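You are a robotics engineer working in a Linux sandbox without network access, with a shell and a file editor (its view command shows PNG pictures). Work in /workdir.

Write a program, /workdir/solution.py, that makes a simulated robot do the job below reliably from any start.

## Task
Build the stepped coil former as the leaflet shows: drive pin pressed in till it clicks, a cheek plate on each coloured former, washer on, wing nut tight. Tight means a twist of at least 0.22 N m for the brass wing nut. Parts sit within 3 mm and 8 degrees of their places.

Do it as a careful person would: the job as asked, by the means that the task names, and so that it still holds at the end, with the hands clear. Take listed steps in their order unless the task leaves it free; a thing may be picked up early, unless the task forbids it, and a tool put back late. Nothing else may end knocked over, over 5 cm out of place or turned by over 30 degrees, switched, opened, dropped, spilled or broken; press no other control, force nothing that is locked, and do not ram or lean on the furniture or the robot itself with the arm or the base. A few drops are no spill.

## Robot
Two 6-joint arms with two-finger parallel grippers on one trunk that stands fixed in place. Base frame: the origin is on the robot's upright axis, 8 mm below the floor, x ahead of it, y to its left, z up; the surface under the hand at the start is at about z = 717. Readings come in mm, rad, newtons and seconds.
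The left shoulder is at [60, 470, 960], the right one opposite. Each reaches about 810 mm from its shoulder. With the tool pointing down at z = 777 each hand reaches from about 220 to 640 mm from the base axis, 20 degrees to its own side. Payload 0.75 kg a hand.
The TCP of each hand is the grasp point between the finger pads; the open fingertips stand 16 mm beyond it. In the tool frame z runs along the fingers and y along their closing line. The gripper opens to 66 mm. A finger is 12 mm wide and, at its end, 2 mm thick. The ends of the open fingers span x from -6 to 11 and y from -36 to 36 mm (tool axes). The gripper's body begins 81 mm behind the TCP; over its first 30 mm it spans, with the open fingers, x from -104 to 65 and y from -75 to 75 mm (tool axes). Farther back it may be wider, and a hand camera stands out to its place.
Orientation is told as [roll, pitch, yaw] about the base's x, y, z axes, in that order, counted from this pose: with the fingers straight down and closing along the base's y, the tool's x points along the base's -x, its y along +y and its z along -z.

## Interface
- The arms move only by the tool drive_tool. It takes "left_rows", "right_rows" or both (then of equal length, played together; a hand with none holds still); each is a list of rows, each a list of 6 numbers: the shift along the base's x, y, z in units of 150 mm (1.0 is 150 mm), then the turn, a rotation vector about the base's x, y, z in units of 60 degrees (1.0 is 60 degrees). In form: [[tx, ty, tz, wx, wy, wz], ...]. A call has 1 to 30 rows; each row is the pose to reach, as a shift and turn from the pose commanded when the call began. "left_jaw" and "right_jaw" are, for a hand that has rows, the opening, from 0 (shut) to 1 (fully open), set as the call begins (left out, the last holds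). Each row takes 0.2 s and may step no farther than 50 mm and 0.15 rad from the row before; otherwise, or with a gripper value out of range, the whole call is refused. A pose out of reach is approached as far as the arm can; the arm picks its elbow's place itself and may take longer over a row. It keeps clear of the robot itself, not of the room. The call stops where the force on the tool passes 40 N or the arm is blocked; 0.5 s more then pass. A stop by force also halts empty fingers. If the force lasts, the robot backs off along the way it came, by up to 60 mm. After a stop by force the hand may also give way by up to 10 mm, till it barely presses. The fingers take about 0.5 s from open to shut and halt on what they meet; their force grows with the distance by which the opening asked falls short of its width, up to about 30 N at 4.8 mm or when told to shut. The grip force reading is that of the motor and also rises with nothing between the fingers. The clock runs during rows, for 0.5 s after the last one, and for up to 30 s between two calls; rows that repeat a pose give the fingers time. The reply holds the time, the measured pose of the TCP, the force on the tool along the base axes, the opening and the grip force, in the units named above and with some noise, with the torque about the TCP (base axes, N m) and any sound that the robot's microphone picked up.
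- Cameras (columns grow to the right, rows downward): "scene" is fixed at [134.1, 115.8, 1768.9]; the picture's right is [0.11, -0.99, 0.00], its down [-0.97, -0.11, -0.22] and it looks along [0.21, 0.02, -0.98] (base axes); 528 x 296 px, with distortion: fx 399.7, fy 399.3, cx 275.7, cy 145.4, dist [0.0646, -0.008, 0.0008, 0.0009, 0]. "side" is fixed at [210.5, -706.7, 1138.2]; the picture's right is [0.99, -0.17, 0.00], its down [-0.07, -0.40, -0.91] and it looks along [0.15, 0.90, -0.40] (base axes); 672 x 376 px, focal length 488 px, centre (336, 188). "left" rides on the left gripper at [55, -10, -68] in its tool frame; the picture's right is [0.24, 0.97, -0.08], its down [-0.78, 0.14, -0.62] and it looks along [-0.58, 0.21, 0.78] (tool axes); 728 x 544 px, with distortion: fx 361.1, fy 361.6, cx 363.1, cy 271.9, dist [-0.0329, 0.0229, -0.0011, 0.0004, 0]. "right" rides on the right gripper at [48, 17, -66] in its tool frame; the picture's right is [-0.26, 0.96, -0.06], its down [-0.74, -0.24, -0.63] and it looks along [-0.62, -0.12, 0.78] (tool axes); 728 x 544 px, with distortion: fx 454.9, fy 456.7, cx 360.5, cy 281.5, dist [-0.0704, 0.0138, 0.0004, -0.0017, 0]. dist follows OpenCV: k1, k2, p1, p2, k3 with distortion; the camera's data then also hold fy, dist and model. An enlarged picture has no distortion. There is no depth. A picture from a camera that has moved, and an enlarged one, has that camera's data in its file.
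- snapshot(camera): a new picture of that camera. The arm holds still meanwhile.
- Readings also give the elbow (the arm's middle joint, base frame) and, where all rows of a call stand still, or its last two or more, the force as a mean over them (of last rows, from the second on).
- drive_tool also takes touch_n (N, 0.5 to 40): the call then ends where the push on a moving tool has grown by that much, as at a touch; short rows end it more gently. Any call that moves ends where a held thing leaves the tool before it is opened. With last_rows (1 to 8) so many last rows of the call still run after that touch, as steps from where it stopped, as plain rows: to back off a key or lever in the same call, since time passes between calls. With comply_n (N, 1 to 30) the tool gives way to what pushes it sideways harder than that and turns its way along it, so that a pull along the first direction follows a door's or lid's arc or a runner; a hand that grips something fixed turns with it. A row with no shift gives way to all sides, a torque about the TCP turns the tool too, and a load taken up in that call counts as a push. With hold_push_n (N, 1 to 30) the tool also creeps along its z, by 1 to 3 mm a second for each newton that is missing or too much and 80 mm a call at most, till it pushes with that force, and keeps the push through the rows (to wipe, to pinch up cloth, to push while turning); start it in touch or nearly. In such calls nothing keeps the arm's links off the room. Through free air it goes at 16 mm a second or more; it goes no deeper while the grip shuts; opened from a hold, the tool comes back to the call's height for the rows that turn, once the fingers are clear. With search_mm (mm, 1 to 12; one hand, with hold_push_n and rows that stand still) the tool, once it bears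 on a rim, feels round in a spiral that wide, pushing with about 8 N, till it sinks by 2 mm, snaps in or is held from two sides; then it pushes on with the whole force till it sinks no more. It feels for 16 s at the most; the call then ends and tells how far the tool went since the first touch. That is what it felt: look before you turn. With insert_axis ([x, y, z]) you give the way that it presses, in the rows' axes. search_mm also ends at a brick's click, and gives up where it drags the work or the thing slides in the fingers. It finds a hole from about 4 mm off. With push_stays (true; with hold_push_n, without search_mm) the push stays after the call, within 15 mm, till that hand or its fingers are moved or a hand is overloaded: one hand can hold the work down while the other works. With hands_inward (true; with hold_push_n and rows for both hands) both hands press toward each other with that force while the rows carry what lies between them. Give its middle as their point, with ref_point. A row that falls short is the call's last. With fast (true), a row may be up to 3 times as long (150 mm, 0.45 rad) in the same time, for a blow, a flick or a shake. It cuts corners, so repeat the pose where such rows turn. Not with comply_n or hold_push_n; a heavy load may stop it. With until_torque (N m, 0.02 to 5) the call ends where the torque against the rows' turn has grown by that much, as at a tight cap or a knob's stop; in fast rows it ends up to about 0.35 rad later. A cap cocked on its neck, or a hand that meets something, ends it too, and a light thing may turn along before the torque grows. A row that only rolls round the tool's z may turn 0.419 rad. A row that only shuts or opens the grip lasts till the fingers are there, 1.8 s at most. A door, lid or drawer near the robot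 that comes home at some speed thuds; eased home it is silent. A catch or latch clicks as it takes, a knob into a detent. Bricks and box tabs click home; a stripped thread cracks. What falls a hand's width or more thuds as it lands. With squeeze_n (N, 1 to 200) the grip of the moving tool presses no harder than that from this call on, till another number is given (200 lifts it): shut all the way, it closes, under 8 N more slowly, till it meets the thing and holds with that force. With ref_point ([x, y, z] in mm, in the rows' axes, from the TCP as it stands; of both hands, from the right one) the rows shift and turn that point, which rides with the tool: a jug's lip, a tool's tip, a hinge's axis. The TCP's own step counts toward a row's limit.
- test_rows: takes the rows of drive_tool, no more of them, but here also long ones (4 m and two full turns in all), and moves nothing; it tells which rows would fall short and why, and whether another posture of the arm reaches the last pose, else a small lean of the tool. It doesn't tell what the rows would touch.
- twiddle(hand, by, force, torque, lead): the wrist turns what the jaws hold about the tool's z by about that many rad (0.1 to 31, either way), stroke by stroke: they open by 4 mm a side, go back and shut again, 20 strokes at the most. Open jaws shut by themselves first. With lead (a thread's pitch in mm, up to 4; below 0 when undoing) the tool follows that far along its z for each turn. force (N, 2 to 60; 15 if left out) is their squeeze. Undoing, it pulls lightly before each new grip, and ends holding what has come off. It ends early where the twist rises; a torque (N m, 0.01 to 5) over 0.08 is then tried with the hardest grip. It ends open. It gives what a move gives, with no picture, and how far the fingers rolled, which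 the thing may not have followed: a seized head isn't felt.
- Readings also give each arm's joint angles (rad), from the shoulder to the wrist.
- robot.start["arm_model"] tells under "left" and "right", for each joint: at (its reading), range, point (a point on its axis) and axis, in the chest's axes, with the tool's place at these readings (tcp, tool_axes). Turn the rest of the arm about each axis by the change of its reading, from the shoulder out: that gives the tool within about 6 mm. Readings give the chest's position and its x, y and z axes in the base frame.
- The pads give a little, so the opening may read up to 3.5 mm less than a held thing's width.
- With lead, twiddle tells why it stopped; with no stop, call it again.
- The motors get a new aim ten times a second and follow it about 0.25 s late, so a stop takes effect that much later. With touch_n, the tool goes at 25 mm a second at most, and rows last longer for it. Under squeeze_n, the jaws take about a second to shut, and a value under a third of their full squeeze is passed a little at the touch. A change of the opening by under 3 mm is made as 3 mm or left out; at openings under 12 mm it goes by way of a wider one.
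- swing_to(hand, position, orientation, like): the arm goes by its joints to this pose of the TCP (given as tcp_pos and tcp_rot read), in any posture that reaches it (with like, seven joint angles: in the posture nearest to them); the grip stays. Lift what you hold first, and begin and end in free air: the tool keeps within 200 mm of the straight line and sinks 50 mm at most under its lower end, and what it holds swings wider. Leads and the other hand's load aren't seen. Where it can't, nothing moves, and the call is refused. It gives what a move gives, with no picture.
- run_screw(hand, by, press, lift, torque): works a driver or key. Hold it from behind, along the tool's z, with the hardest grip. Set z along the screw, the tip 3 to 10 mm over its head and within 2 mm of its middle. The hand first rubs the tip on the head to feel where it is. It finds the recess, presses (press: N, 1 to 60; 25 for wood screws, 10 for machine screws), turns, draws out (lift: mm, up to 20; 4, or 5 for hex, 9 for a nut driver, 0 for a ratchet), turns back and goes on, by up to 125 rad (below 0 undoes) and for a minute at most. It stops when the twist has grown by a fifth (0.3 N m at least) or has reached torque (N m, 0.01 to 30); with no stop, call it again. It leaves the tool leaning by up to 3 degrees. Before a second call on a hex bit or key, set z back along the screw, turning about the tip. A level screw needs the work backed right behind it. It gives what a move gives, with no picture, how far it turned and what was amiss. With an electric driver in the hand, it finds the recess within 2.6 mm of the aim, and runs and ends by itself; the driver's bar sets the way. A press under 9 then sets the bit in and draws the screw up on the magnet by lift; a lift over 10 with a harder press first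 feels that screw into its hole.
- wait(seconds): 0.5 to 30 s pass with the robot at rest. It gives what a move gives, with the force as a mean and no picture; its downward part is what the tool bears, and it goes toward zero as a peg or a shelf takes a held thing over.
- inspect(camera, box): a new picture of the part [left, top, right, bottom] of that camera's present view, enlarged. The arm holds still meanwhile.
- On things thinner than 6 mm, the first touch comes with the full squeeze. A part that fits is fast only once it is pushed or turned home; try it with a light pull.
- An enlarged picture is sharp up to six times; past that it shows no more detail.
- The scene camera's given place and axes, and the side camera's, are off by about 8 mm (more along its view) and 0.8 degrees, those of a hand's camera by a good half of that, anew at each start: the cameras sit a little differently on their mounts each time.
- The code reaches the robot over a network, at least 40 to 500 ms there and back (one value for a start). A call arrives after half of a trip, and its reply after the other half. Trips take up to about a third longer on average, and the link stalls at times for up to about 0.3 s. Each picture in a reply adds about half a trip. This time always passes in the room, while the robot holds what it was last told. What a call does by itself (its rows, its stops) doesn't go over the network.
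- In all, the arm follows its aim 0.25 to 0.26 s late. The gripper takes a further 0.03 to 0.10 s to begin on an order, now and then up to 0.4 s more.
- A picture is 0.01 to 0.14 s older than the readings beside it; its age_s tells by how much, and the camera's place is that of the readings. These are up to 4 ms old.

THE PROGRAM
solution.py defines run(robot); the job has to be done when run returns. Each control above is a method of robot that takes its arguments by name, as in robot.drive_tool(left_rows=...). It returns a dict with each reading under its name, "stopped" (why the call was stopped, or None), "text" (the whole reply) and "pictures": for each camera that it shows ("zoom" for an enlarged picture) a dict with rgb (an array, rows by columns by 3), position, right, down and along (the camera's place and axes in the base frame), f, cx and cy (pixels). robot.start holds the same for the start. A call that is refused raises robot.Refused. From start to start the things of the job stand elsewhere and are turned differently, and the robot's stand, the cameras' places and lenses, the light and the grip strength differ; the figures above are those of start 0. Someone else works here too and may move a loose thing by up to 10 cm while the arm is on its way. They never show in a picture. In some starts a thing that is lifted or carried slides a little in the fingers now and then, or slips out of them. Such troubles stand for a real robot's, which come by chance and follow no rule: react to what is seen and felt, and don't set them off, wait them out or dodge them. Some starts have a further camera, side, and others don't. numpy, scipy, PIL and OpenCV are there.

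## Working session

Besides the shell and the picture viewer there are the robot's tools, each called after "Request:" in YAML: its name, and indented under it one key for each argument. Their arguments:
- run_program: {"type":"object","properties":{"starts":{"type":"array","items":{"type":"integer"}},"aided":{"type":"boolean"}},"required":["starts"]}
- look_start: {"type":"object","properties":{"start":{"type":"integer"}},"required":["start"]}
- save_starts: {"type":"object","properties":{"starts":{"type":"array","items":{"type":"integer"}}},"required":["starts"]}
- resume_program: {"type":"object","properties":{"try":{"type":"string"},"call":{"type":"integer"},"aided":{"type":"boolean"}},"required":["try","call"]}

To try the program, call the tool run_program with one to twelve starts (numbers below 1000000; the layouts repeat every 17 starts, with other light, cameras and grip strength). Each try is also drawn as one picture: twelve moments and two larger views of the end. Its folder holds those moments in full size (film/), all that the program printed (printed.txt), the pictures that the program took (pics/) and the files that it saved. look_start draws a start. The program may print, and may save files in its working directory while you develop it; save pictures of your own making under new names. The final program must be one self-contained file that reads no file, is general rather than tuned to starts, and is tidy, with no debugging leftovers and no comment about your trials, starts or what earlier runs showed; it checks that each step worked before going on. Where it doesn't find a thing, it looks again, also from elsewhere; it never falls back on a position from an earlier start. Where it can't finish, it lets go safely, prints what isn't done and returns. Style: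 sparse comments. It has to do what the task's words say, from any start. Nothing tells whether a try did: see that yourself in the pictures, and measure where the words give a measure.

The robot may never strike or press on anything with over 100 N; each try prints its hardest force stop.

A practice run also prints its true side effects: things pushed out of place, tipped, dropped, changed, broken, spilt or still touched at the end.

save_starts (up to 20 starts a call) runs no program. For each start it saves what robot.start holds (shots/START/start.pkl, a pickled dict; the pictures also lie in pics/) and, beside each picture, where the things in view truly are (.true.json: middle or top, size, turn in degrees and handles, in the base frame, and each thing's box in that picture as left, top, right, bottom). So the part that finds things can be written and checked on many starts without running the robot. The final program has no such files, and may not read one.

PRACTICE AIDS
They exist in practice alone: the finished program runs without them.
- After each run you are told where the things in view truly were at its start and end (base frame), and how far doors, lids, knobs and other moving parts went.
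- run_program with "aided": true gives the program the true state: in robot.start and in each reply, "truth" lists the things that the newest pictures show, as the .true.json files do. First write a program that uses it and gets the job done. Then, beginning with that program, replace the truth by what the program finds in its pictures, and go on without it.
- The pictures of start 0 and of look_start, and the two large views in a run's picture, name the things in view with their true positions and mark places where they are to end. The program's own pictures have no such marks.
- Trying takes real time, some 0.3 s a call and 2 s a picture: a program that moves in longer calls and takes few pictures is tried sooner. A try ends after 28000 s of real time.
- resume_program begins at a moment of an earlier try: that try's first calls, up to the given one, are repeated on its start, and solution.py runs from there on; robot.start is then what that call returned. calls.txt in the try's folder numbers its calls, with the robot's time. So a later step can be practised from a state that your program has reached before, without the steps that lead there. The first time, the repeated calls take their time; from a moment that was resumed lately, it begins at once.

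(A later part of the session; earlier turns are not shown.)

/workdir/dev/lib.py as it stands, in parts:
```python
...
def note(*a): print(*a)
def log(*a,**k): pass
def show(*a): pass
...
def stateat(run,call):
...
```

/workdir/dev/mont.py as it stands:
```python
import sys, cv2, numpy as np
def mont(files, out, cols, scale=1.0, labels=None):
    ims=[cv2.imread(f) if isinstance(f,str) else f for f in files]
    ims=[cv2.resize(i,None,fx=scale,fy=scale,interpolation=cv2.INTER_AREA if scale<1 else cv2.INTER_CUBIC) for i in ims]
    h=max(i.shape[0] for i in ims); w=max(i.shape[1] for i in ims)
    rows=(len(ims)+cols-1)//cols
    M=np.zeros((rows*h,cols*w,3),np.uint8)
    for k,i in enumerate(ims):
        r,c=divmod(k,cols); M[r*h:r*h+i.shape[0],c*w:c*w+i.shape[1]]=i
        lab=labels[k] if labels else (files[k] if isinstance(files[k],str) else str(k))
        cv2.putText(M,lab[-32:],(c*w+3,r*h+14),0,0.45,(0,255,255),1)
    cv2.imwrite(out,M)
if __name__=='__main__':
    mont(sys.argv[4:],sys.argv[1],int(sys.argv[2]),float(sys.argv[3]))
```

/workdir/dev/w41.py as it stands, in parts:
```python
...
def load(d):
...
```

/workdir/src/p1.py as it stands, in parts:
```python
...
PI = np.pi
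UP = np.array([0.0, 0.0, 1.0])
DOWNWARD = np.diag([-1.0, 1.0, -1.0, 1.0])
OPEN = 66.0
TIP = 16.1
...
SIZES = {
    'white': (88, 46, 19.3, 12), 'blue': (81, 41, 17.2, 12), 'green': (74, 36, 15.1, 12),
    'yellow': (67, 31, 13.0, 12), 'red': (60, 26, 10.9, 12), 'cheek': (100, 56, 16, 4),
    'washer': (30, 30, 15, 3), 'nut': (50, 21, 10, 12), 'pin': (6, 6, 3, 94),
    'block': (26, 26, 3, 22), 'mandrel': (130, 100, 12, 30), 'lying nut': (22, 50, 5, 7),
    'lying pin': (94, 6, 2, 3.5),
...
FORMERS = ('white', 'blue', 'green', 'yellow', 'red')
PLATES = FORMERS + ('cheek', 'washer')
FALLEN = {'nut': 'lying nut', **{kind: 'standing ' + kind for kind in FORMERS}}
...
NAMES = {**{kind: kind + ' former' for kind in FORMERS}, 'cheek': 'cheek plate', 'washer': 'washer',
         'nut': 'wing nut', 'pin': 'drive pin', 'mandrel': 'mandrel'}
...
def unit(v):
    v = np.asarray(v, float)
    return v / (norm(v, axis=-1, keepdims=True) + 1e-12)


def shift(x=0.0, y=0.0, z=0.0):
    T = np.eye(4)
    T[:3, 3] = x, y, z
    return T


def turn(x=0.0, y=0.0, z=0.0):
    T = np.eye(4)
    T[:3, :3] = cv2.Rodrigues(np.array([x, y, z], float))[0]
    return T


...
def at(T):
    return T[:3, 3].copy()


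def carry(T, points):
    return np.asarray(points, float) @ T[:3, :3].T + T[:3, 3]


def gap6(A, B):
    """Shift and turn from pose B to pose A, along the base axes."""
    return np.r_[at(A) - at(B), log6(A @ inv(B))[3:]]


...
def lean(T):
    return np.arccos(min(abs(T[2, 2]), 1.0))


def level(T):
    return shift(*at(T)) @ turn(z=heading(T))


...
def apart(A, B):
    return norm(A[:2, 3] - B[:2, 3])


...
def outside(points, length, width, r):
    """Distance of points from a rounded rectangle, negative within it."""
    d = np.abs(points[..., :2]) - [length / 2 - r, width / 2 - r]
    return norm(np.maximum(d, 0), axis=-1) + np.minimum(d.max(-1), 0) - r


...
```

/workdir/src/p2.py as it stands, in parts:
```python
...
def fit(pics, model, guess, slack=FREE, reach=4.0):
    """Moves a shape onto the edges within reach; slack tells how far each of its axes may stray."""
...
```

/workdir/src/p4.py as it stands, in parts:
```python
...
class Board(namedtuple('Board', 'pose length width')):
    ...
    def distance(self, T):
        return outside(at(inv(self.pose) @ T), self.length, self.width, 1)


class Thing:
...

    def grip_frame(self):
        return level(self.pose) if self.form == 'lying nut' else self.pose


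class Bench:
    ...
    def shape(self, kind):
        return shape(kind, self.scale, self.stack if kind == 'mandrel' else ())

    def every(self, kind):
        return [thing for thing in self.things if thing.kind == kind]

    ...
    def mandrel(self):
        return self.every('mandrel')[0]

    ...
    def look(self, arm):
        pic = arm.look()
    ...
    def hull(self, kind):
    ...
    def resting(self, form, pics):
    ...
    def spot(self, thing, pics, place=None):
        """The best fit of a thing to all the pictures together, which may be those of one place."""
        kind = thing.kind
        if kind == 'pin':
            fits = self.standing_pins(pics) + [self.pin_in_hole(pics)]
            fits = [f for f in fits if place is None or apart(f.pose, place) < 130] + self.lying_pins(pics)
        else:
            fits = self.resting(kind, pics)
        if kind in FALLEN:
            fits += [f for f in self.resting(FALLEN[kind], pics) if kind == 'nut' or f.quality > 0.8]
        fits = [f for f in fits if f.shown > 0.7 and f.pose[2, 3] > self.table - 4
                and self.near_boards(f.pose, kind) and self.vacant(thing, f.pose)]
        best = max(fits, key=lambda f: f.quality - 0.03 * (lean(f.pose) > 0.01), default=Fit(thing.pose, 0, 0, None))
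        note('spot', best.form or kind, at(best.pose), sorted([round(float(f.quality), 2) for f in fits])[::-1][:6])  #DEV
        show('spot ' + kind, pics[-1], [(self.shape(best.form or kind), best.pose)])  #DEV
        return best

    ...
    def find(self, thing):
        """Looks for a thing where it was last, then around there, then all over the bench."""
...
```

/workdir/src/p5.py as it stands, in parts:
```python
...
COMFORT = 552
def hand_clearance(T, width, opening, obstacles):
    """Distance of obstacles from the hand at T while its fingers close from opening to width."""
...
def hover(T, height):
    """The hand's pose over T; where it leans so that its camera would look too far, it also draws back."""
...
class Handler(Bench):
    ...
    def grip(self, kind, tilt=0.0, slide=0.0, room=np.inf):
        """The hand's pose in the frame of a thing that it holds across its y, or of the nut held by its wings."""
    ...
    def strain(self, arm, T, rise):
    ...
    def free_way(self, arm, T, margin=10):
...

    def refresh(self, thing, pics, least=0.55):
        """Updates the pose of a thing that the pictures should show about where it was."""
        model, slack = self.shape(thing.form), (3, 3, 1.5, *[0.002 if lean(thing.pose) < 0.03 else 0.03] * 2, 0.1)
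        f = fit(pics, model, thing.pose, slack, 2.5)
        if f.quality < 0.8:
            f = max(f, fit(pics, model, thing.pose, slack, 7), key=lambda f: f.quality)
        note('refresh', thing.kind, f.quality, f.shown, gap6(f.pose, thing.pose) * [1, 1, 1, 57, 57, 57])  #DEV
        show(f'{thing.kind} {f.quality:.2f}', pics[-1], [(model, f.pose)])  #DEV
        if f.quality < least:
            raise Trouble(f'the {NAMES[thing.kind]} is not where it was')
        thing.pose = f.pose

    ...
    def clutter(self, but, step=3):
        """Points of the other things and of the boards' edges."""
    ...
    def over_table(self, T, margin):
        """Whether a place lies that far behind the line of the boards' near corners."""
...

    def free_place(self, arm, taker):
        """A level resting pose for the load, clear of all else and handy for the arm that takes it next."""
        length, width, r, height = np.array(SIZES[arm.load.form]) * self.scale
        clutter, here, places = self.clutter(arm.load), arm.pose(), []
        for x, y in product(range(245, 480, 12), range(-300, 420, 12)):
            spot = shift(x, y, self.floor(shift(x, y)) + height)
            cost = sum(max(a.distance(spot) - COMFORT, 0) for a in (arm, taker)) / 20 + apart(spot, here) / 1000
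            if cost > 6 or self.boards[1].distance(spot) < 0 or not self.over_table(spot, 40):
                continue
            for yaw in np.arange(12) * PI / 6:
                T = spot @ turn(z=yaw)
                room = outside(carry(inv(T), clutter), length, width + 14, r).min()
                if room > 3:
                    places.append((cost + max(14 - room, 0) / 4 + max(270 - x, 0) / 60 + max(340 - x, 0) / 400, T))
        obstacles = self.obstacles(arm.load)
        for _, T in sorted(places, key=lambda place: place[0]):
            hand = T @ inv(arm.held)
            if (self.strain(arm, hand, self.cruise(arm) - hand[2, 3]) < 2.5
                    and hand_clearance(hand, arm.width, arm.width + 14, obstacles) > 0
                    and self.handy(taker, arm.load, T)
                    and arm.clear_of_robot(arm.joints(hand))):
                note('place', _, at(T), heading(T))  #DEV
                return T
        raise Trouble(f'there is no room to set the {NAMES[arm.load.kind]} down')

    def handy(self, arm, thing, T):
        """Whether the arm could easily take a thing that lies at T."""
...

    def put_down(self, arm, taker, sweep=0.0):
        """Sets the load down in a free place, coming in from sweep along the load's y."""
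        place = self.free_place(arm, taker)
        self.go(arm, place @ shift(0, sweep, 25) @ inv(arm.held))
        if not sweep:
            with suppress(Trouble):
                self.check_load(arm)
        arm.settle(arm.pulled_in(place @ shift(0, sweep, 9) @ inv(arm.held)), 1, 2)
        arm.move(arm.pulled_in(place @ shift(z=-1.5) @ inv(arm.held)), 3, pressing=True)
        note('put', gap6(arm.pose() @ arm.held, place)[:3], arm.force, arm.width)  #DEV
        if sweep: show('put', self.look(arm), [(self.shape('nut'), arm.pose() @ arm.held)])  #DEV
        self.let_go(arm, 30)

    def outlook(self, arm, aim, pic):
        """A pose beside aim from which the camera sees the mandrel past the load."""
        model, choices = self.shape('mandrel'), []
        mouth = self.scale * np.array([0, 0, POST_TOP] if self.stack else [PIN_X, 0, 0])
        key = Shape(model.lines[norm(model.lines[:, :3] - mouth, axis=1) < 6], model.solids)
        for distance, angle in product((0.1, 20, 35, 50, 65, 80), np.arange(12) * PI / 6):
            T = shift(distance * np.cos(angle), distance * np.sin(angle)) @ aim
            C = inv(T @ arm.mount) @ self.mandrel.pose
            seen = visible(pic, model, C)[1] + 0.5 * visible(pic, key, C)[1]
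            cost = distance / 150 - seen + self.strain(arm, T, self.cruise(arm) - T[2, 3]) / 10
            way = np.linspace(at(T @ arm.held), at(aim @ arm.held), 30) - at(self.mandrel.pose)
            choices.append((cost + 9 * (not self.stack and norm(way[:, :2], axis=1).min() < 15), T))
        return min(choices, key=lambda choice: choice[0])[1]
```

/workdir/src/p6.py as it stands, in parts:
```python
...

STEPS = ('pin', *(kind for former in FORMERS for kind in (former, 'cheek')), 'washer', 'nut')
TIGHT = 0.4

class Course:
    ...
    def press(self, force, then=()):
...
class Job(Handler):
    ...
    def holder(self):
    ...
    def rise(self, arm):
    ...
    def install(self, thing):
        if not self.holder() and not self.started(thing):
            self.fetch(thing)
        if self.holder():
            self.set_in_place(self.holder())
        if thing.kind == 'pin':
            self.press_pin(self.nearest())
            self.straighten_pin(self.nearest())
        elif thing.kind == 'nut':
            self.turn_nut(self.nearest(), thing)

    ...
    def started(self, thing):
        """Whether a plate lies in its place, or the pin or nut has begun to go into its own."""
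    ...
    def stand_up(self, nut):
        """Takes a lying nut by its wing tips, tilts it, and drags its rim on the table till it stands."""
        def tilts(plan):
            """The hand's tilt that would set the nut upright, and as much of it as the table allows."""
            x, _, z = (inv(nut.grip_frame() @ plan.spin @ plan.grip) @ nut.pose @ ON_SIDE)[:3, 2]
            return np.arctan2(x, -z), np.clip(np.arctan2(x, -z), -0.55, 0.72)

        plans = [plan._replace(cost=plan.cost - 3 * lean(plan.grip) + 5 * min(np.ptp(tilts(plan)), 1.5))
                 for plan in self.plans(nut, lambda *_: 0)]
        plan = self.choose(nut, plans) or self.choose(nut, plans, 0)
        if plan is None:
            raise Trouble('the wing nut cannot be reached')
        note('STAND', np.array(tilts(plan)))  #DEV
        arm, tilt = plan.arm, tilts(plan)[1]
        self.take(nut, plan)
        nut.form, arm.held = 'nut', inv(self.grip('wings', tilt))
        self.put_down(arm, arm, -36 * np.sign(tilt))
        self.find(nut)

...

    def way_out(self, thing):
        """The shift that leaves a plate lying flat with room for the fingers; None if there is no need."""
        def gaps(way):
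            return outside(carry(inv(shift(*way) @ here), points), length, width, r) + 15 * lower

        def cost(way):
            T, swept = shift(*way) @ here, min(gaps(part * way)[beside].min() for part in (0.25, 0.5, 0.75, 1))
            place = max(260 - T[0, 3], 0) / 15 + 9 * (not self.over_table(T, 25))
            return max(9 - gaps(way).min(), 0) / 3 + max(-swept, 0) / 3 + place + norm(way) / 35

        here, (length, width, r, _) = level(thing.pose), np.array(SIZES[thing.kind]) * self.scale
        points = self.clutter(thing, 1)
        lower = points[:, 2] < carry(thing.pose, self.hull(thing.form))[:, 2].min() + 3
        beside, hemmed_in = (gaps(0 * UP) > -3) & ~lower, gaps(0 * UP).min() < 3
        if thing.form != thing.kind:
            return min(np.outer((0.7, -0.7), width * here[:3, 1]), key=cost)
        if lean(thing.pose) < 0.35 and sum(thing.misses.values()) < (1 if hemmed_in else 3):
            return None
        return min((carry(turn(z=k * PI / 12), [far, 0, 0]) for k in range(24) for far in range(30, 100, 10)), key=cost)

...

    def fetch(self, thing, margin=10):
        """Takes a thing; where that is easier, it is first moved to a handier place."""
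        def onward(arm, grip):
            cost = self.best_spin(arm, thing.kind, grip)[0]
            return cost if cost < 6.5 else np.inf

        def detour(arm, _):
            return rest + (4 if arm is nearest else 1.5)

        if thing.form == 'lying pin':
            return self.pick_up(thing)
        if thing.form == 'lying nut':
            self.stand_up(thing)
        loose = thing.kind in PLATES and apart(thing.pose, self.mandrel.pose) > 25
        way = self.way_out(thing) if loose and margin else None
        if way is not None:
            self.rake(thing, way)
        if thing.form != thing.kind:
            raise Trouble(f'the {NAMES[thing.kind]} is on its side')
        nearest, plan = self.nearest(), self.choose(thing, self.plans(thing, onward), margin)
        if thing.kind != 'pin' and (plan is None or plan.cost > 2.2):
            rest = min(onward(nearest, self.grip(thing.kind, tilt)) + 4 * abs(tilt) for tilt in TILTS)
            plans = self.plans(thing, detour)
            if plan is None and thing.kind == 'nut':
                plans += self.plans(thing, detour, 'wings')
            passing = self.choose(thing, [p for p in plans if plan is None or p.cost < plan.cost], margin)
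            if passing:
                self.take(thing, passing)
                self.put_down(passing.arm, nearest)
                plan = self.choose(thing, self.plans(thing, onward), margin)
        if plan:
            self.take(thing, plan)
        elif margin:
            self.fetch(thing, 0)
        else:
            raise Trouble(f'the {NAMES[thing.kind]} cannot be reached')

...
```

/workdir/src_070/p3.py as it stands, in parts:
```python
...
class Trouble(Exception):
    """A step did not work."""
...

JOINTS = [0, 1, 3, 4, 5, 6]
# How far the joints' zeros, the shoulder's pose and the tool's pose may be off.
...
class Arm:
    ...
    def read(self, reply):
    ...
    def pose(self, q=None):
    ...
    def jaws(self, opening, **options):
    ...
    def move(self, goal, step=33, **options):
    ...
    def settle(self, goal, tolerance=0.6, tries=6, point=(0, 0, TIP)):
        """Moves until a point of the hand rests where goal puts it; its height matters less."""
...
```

```bash
cd /workdir && python3 - <<'EOF'
def sub(f,a,b,n=1):
    s=open(f).read(); assert s.count(a)==n,(f,a,s.count(a)); open(f,'w').write(s.replace(a,b))
p1,p2,p3,p4,p5,p6=[f'src/p{k}.py' for k in (1,2,3,4,5,6)]
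s=open(p6).read(); a=s.index('    def way_out'); b=s.index('    def fetch')
open(p6,'w').write(s[:a]+s[b:])
sub(p6,"""        loose = thing.kind in PLATES and apart(thing.pose, self.mandrel.pose) > 25
        way = self.way_out(thing) if loose and margin else None
        if way is not None:
            self.rake(thing, way)
        if thing.form != thing.kind:
            raise Trouble(f'the {NAMES[thing.kind]} is on its side')
""","""        if thing.form != thing.kind:
            raise Trouble(f'the {NAMES[thing.kind]} is on its side')
""")
sub(p6,"""        if not self.holder() and not self.started(thing):
            self.fetch(thing)
""","""        if not self.holder() and not self.started(thing):
            if thing.on_edge() or sum(thing.misses.values()) >= (1 if self.gaps(thing).min() < 3 else 3):
                self.rake(thing)
            try:
                self.fetch(thing)
            except Unreachable:
                self.rake(thing)
                raise
""")
sub(p6,"raise Trouble('the wing nut cannot be reached')","raise Unreachable('the wing nut cannot be reached')")
sub(p6,"raise Trouble(f'the {NAMES[thing.kind]} cannot be reached')","raise Unreachable(f'the {NAMES[thing.kind]} cannot be reached')")
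sub(p6,"""STEPS = ('pin', *(kind for former in FORMERS for kind in (former, 'cheek')), 'washer', 'nut')
""","")
sub(p1,"""PLATES = FORMERS""","""STEPS = ('pin', *(kind for former in FORMERS for kind in (former, 'cheek')), 'washer', 'nut')
PLATES = FORMERS""")
sub(p3,"""JOINTS = [0""",'''class Unreachable(Trouble):
    """No hand can take a thing where it is."""


JOINTS = [0''')
sub(p4,"""    def grip_frame(self):""","""    def on_edge(self):
        return self.kind in FORMERS and self.form != self.kind

    def grip_frame(self):""")
sub(p4,"""        fits = [f for f in fits if f.shown > 0.7 and""","""        if kind == 'mandrel' and STEPS[len(self.stack)] in PLATES:
            ahead = copy(self)  # The next plate may have fallen onto the post.
            ahead.stack += (STEPS[len(self.stack)],)
            fits += ahead.resting(kind, pics)
        fits = [f for f in fits if f.shown > 0.7 and""")
sub(p5,'''    def refresh(self, thing, pics, least=0.55):''','''    def refresh(self, thing, pics, least=0.45):''')
sub(p5,'''        note('refresh',''','''        if f.quality < 0.85 and thing.form in PLATES and apart(thing.pose, self.mandrel.pose) > 5:
            leaning = fit(pics, model, f.pose, (3, 3, 3, 0.1, 0.1, 0.1), 4)
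            f = leaning if leaning.quality > max(f.quality + 0.08, 0.7) else f
        note('refresh',''')
sub(p5,'''    def free_place(self, arm, taker):
        """A level resting pose for the load, clear of all else and handy for the arm that takes it next."""''','''    def free_place(self, arm, taker, grips=()):
        """A level resting pose for the load, clear of all else and handy for taking it again, by these grips too."""''')
sub(p5,'''                    and self.handy(taker, arm.load, T)
''','''                    and self.handy(taker, arm.load, T) and all(self.strain(taker, T @ g, 150) < 1.5 for g in grips)
''')
sub(p5,'''    def put_down(self, arm, taker, sweep=0.0):''','''    def put_down(self, arm, taker, sweep=0.0, grips=()):''')
sub(p5,'''self.free_place(arm, taker)
''','''self.free_place(arm, taker, grips)
''')
sub(p6,'''self.put_down(arm, arm, -36 * np.sign(tilt))''','''self.put_down(arm, arm, -36 * np.sign(tilt), [self.grip('wings', -0.5 * np.sign(tilt))])''')
sub(p5,'''    def outlook(self''','''    def gaps(self, thing, way=(0, 0, 0)):
        """How far the clutter would be from a thing after a shift; what is lower than the thing counts less."""
        points, size = self.clutter(thing, 1), SIZES[thing.kind if thing.on_edge() else thing.form][:3]
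        lower = points[:, 2] < carry(thing.pose, self.hull(thing.form))[:, 2].min() + 3
        return outside(carry(inv(shift(*way) @ level(thing.pose)), points), *np.array(size) * self.scale) + 15 * lower

    def ways_out(self, thing):
        """Shifts that leave a thing lying in the open and keep it off the cheek board's rails, the best first."""
        def cost(way):
            T, gaps = shift(*way) @ thing.pose, np.array([self.gaps(thing, way * k / 4) for k in range(1, 5)])
            if gaps.min() < min(now.min(), -6) - 6 or self.boards[1].distance(T) < np.clip(to_rails - 5, -15, 45):
                return np.inf
            crowding = max(9 - gaps[-1].min(), 0) + max(-gaps[:, now > -3].min(), 0)
            too_far = min(arm.distance(T) for arm in self.arms) - COMFORT
            awkward = np.maximum([260 - T[0, 3], 130 - apart(T, self.mandrel.pose), too_far], 0).sum()
            return crowding / 3 + awkward / 15 + norm(way) / 35 + 9 * (not self.over_table(T, 25))

        now, to_rails = self.gaps(thing), self.boards[1].distance(thing.pose)
        if thing.kind == 'pin' or apart(thing.pose, self.mandrel.pose) < 25:
            return []
        if thing.on_edge():
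            return sorted(np.outer((0.7, -0.7), SIZES[thing.form][3] * level(thing.pose)[:3, 1]), key=cost)
        ways = [min(np.outer(range(30, 100, 15), turn(z=k * PI / 12)[:3, 0]), key=cost) for k in range(24)]
        return [way for way in sorted(ways, key=cost)[:12] if cost(way) < np.inf]

    def rake(self, thing):
        """Moves a thing with a corner of the shut fingertips: by its hole if it lies flat, else from the side."""
        def hand(posture, along):
            return shift(*at(thing.pose) + along * unit(way) - depth * UP) @ posture

        def cost(arm, posture):
            room = min(hand_clearance(hand(posture, along), 0, 0, obstacles) for along in stroke[::2])
            slant = 2 * abs(posture[:3, 0] @ unit(way)) - posture[2, 0] + 3 * lean(posture)
            ends = (self.strain(arm, hand(posture, along), 130) for along in stroke[[0, -1]])
            return max(ends) + slant + max(8 - room, 0) / 2 if room > 4 else np.inf

        flat, obstacles = thing.form == thing.kind, self.obstacles(thing)
        depth = 2.5 if flat else SIZES[thing.form][3] / 4
        postures = [turn(z=k * PI / 8) @ turn(y=tilt) @ DOWNWARD @ shift(1.6 if tilt > 0 else -8.44, 0, -TIP)
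                    for k, tilt in product(range(16), (0.45, -0.45, 0.75))]
        for way in self.ways_out(thing):
            behind = 0 if flat else (self.hull(thing.form) @ thing.pose[:3, :3].T @ unit(way)).min() - 12
            stroke = np.linspace(behind, norm(way), 19)
            choices = sorted(((cost(*choice), *choice) for choice in product(self.arms, postures)), key=lambda c: c[0])
            usable = (c for c in choices if c[0] < 9 and self.free_way(c[1], hand(c[2], behind), 5))
            _, arm, posture = next(usable, (None, None, None))
            if arm:
                break
        else:
            return
        note('RAKE', thing.form, arm.side, at(thing.pose), lean(thing.pose), way, _, posture[:3, 0])  #DEV
        self.go(arm, hover(hand(posture, behind), 60), opening=OPEN)
        self.refresh(thing, [self.look(arm)])
        arm.jaws(0, squeeze_n=200)
        arm.settle(shift(z=depth + 6) @ hand(posture, behind), 1, 4)
        arm.move(hand(posture, behind), 3, pressing=True)
        note('in hole', gap6(arm.pose(), hand(posture, behind))[:3], arm.force)  #DEV
        show('rake', self.look(arm), [(self.shape(thing.form), thing.pose)])  #DEV
        arm.press(hand(posture, behind), 3 * flat, [hand(posture, along) for along in stroke])
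        note('raked', gap6(arm.pose(), hand(posture, stroke[-1]))[:3], arm.force)  #DEV
        show('raked', self.look(arm), [(self.shape(thing.form), shift(*way) @ thing.pose)])  #DEV
        arm.move(shift(z=30) @ arm.pose(), 8)
        self.rise(arm)
        thing.pose, thing.known, thing.misses = shift(*way) @ thing.pose, False, Counter()
        self.find(thing)

    def outlook(self''')
EOF
cat > dev/z6.py <<'EOF'
from lib import *
class Stop(Exception): pass
def go(*a,**k): raise Stop
for run,call,form in (('074_start2',548,0),('074_start12',1345,'lying nut'),('074_start12',359,0),('074_start12',837,0),('074_start12',889,0),('074_start12',255,0),('074_start5',473,0),('074_start5',232,0),('074_start14',472,0),('074_start17',513,0),('074_start17',865,'standing red'),('074_start14',1282,0),('074_start9',797,0)):
    j,t=stateat(run,call); j.go=go
    if t is None:
        L=pickle.load(open(f'/workdir/runs/{run}/log.pkl','rb')); S=[e for e in L if e['tag']=='show' and e['call']<=call and e['name'].startswith('spot')][-1]
        t=min(j.every(S['name'][5:]),key=lambda t:apart(t.pose,S['poses'][0])); t.pose=S['poses'][0]
    t.form=form or t.kind; t0=time.time()
    print(run,call,t.form,at(t.pose),'mandrel',at(j.mandrel.pose),'gap',j.gaps(t).min().round(1),'rails',j.boards[1].distance(t.pose).round(),[w[:2].round().tolist() for w in j.ways_out(t)][:6])
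    try: j.rake(t); print('   none')
    except Stop: pass
    print('   ',round(time.time()-t0,1),'s')
j,t=stateat('074_start2',1361); a=j.arms[0]; t.form='nut'
for tilt in (0.72,-0.55):
    a.load,a.held=t,inv(j.grip('wings',tilt)); t0=time.time(); j.free_place(a,a,[j.grip('wings',-0.5*np.sign(tilt))]); print(time.time()-t0)
EOF
cd dev; python3 z6.py
```

```text
074_start2 548 cheek [196.09 183.22 711.72] mandrel [288.51  92.29 735.67] gap 38.2 rails 125.0 [[65.0, 37.0], [64.0, 64.0], [58.0, 16.0], [60.0, 0.0], [38.0, 65.0], [8.0, 29.0]]
RAKE cheek left [196.09 183.22 711.72] 0.00031848717398586706 [64.95 37.5   0.  ] 3.370779606676158 [0.83 0.34 0.43]
    14.7 s
074_start12 1345 lying nut [352.18 -86.57 714.08] mandrel [339.64  -4.77 736.99] gap 3.5 rails 169.0 [[72.0, -19.0], [39.0, -23.0], [21.0, -21.0], [-21.0, -21.0], [15.0, -26.0], [-26.0, -15.0]]
RAKE lying nut right [352.18 -86.57 714.08] 0.27060662864898666 [ 72.44 -19.41   0.  ] 3.0480207589283843 [0.   0.73 0.68]
    16.6 s
074_start12 359 cheek [359.66  83.33 721.29] mandrel [340.05  -3.98 736.72] gap -26.0 rails -1.0 [[15.0, -26.0], [21.0, -21.0], [52.0, -30.0], [-58.0, -16.0], [-26.0, -15.0], [-21.0, -21.0]]
RAKE cheek left [359.66  83.33 721.29] 0.2443876874527074 [ 15.   -25.98   0.  ] 1.6922584130151717 [-0.64 -0.64  0.43]
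    12.9 s
074_start12 837 cheek [380.23  66.11 717.73] mandrel [339.4   -4.93 737.66] gap -13.3 rails 14.0 [[87.0, -23.0], [26.0, -15.0], [-30.0, 0.0], [30.0, 0.0], [21.0, -21.0], [-29.0, -8.0]]
RAKE cheek left [380.23  66.11 717.73] 0.221179103394822 [ 86.93 -23.29   0.  ] 1.916514527467348 [-0.34 -0.83  0.43]
    14.0 s
074_start12 889 cheek [355.57  70.07 720.63] mandrel [339.42  -4.74 737.51] gap -19.3 rails 12.0 [[87.0, -23.0], [26.0, -15.0], [21.0, -21.0], [-29.0, -8.0], [-90.0, 0.0], [30.0, 0.0]]
RAKE cheek left [355.57  70.07 720.63] 0.35345813673901066 [ 86.93 -23.29   0.  ] 1.534214365886142 [-0.34 -0.83  0.43]
    14.4 s
074_start12 255 white [283.44 -74.89 720.63] mandrel [339.84  -4.01 736.76] gap 11.6 rails 164.0 [[-21.0, -21.0], [-15.0, -26.0], [-8.0, -29.0], [-26.0, -15.0], [-0.0, -30.0], [8.0, -29.0]]
RAKE white right [283.44 -74.89 720.63] 0.0004817039453587508 [-21.21 -21.21   0.  ] 1.2715691493723649 [-0.64  0.64  0.43]
    15.3 s
074_start5 473 blue [393.33 -74.29 716.14] mandrel [345.84  -1.54 730.87] gap -12.6 rails 224.0 [[-19.0, -72.0], [21.0, 21.0], [39.0, 22.0], [-0.0, -75.0], [58.0, 16.0], [15.0, 26.0]]
RAKE blue right [393.33 -74.29 716.14] 0.0006806427196139297 [-19.41 -72.44   0.  ] 1.3663377589113557 [-0.83  0.34  0.43]
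    14.4 s
074_start5 232 white [387.61 -56.38 728.67] mandrel [345.96  -1.52 730.87] gap -15.6 rails 207.0 [[75.0, 0.0], [43.0, 12.0], [52.0, 30.0], [-0.0, -90.0], [29.0, -8.0], [-23.0, -87.0]]
RAKE white right [387.61 -56.38 728.67] 0.4471611643612633 [75.  0.  0.] 1.9460366856595401 [-0.34  0.83  0.43]
    14.6 s
074_start14 472 cheek [291.9  149.42 716.06] mandrel [288.59  90.44 730.5 ] gap -12.9 rails 118.0 [[38.0, 65.0], [19.0, 72.0], [0.0, 60.0], [53.0, 53.0], [-16.0, 58.0], [78.0, 45.0]]
RAKE cheek left [291.9  149.42 716.06] 0.4041661426743973 [37.5  64.95  0.  ] 2.9108467830194353 [-0.73  0.    0.68]
    14.8 s
074_start17 513 green [360.61  74.41 728.05] mandrel [298.32 130.65 745.08] gap 0.3 rails 200.0 [[58.0, 16.0], [65.0, 37.0], [60.0, 0.0], [53.0, 53.0], [29.0, -8.0], [-30.0, 0.0]]
RAKE green left [360.61  74.41 728.05] 8.682297469388565e-05 [57.96 15.53  0.  ] 3.1072606002834933 [0.34 0.83 0.43]
    11.5 s
074_start17 865 standing red [315.47  64.02 740.8 ] mandrel [297.86 130.81 745.04] gap -5.5 rails 207.0 [[3.0, 18.0], [-3.0, -18.0]]
RAKE standing red right [315.47  64.02 740.8 ] 0.0002703943343031467 [ 2.66 18.01 -0.  ] 3.390216071587356 [-0.28  0.68  0.68]
    1.3 s
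074_start14 1282 nut [288.57  46.88 730.02] mandrel [289.98  87.52 729.89] gap -9.2 rails 220.0 [[23.0, -87.0], [45.0, -78.0], [-0.0, -90.0], [64.0, -64.0], [-45.0, -78.0], [-23.0, -87.0]]
RAKE nut right [288.57  46.88 730.02] 0.5802370691719514 [ 63.64 -63.64   0.  ] 4.686215827505231 [0.   0.73 0.68]
    19.7 s
074_start9 797 cheek [451.28 286.62 713.5 ] mandrel [432.66 142.47 733.52] gap 6.9 rails 22.0 [[-30.0, 0.0], [29.0, -8.0], [-29.0, -8.0], [26.0, -15.0], [-26.0, -15.0], [21.0, -21.0]]
RAKE cheek left [451.28 286.62 713.5 ] 0.0007942612465671489 [-30.   0.   0.] 1.5178024274743 [-0.   -0.9   0.43]
    15.6 s
place 0.2385477812128604 [341.  252.  718.9] 0.0
5.0862877368927
place 0.2385477812128604 [341.  252.  718.9] 2.6179938779914944
4.720284461975098
```

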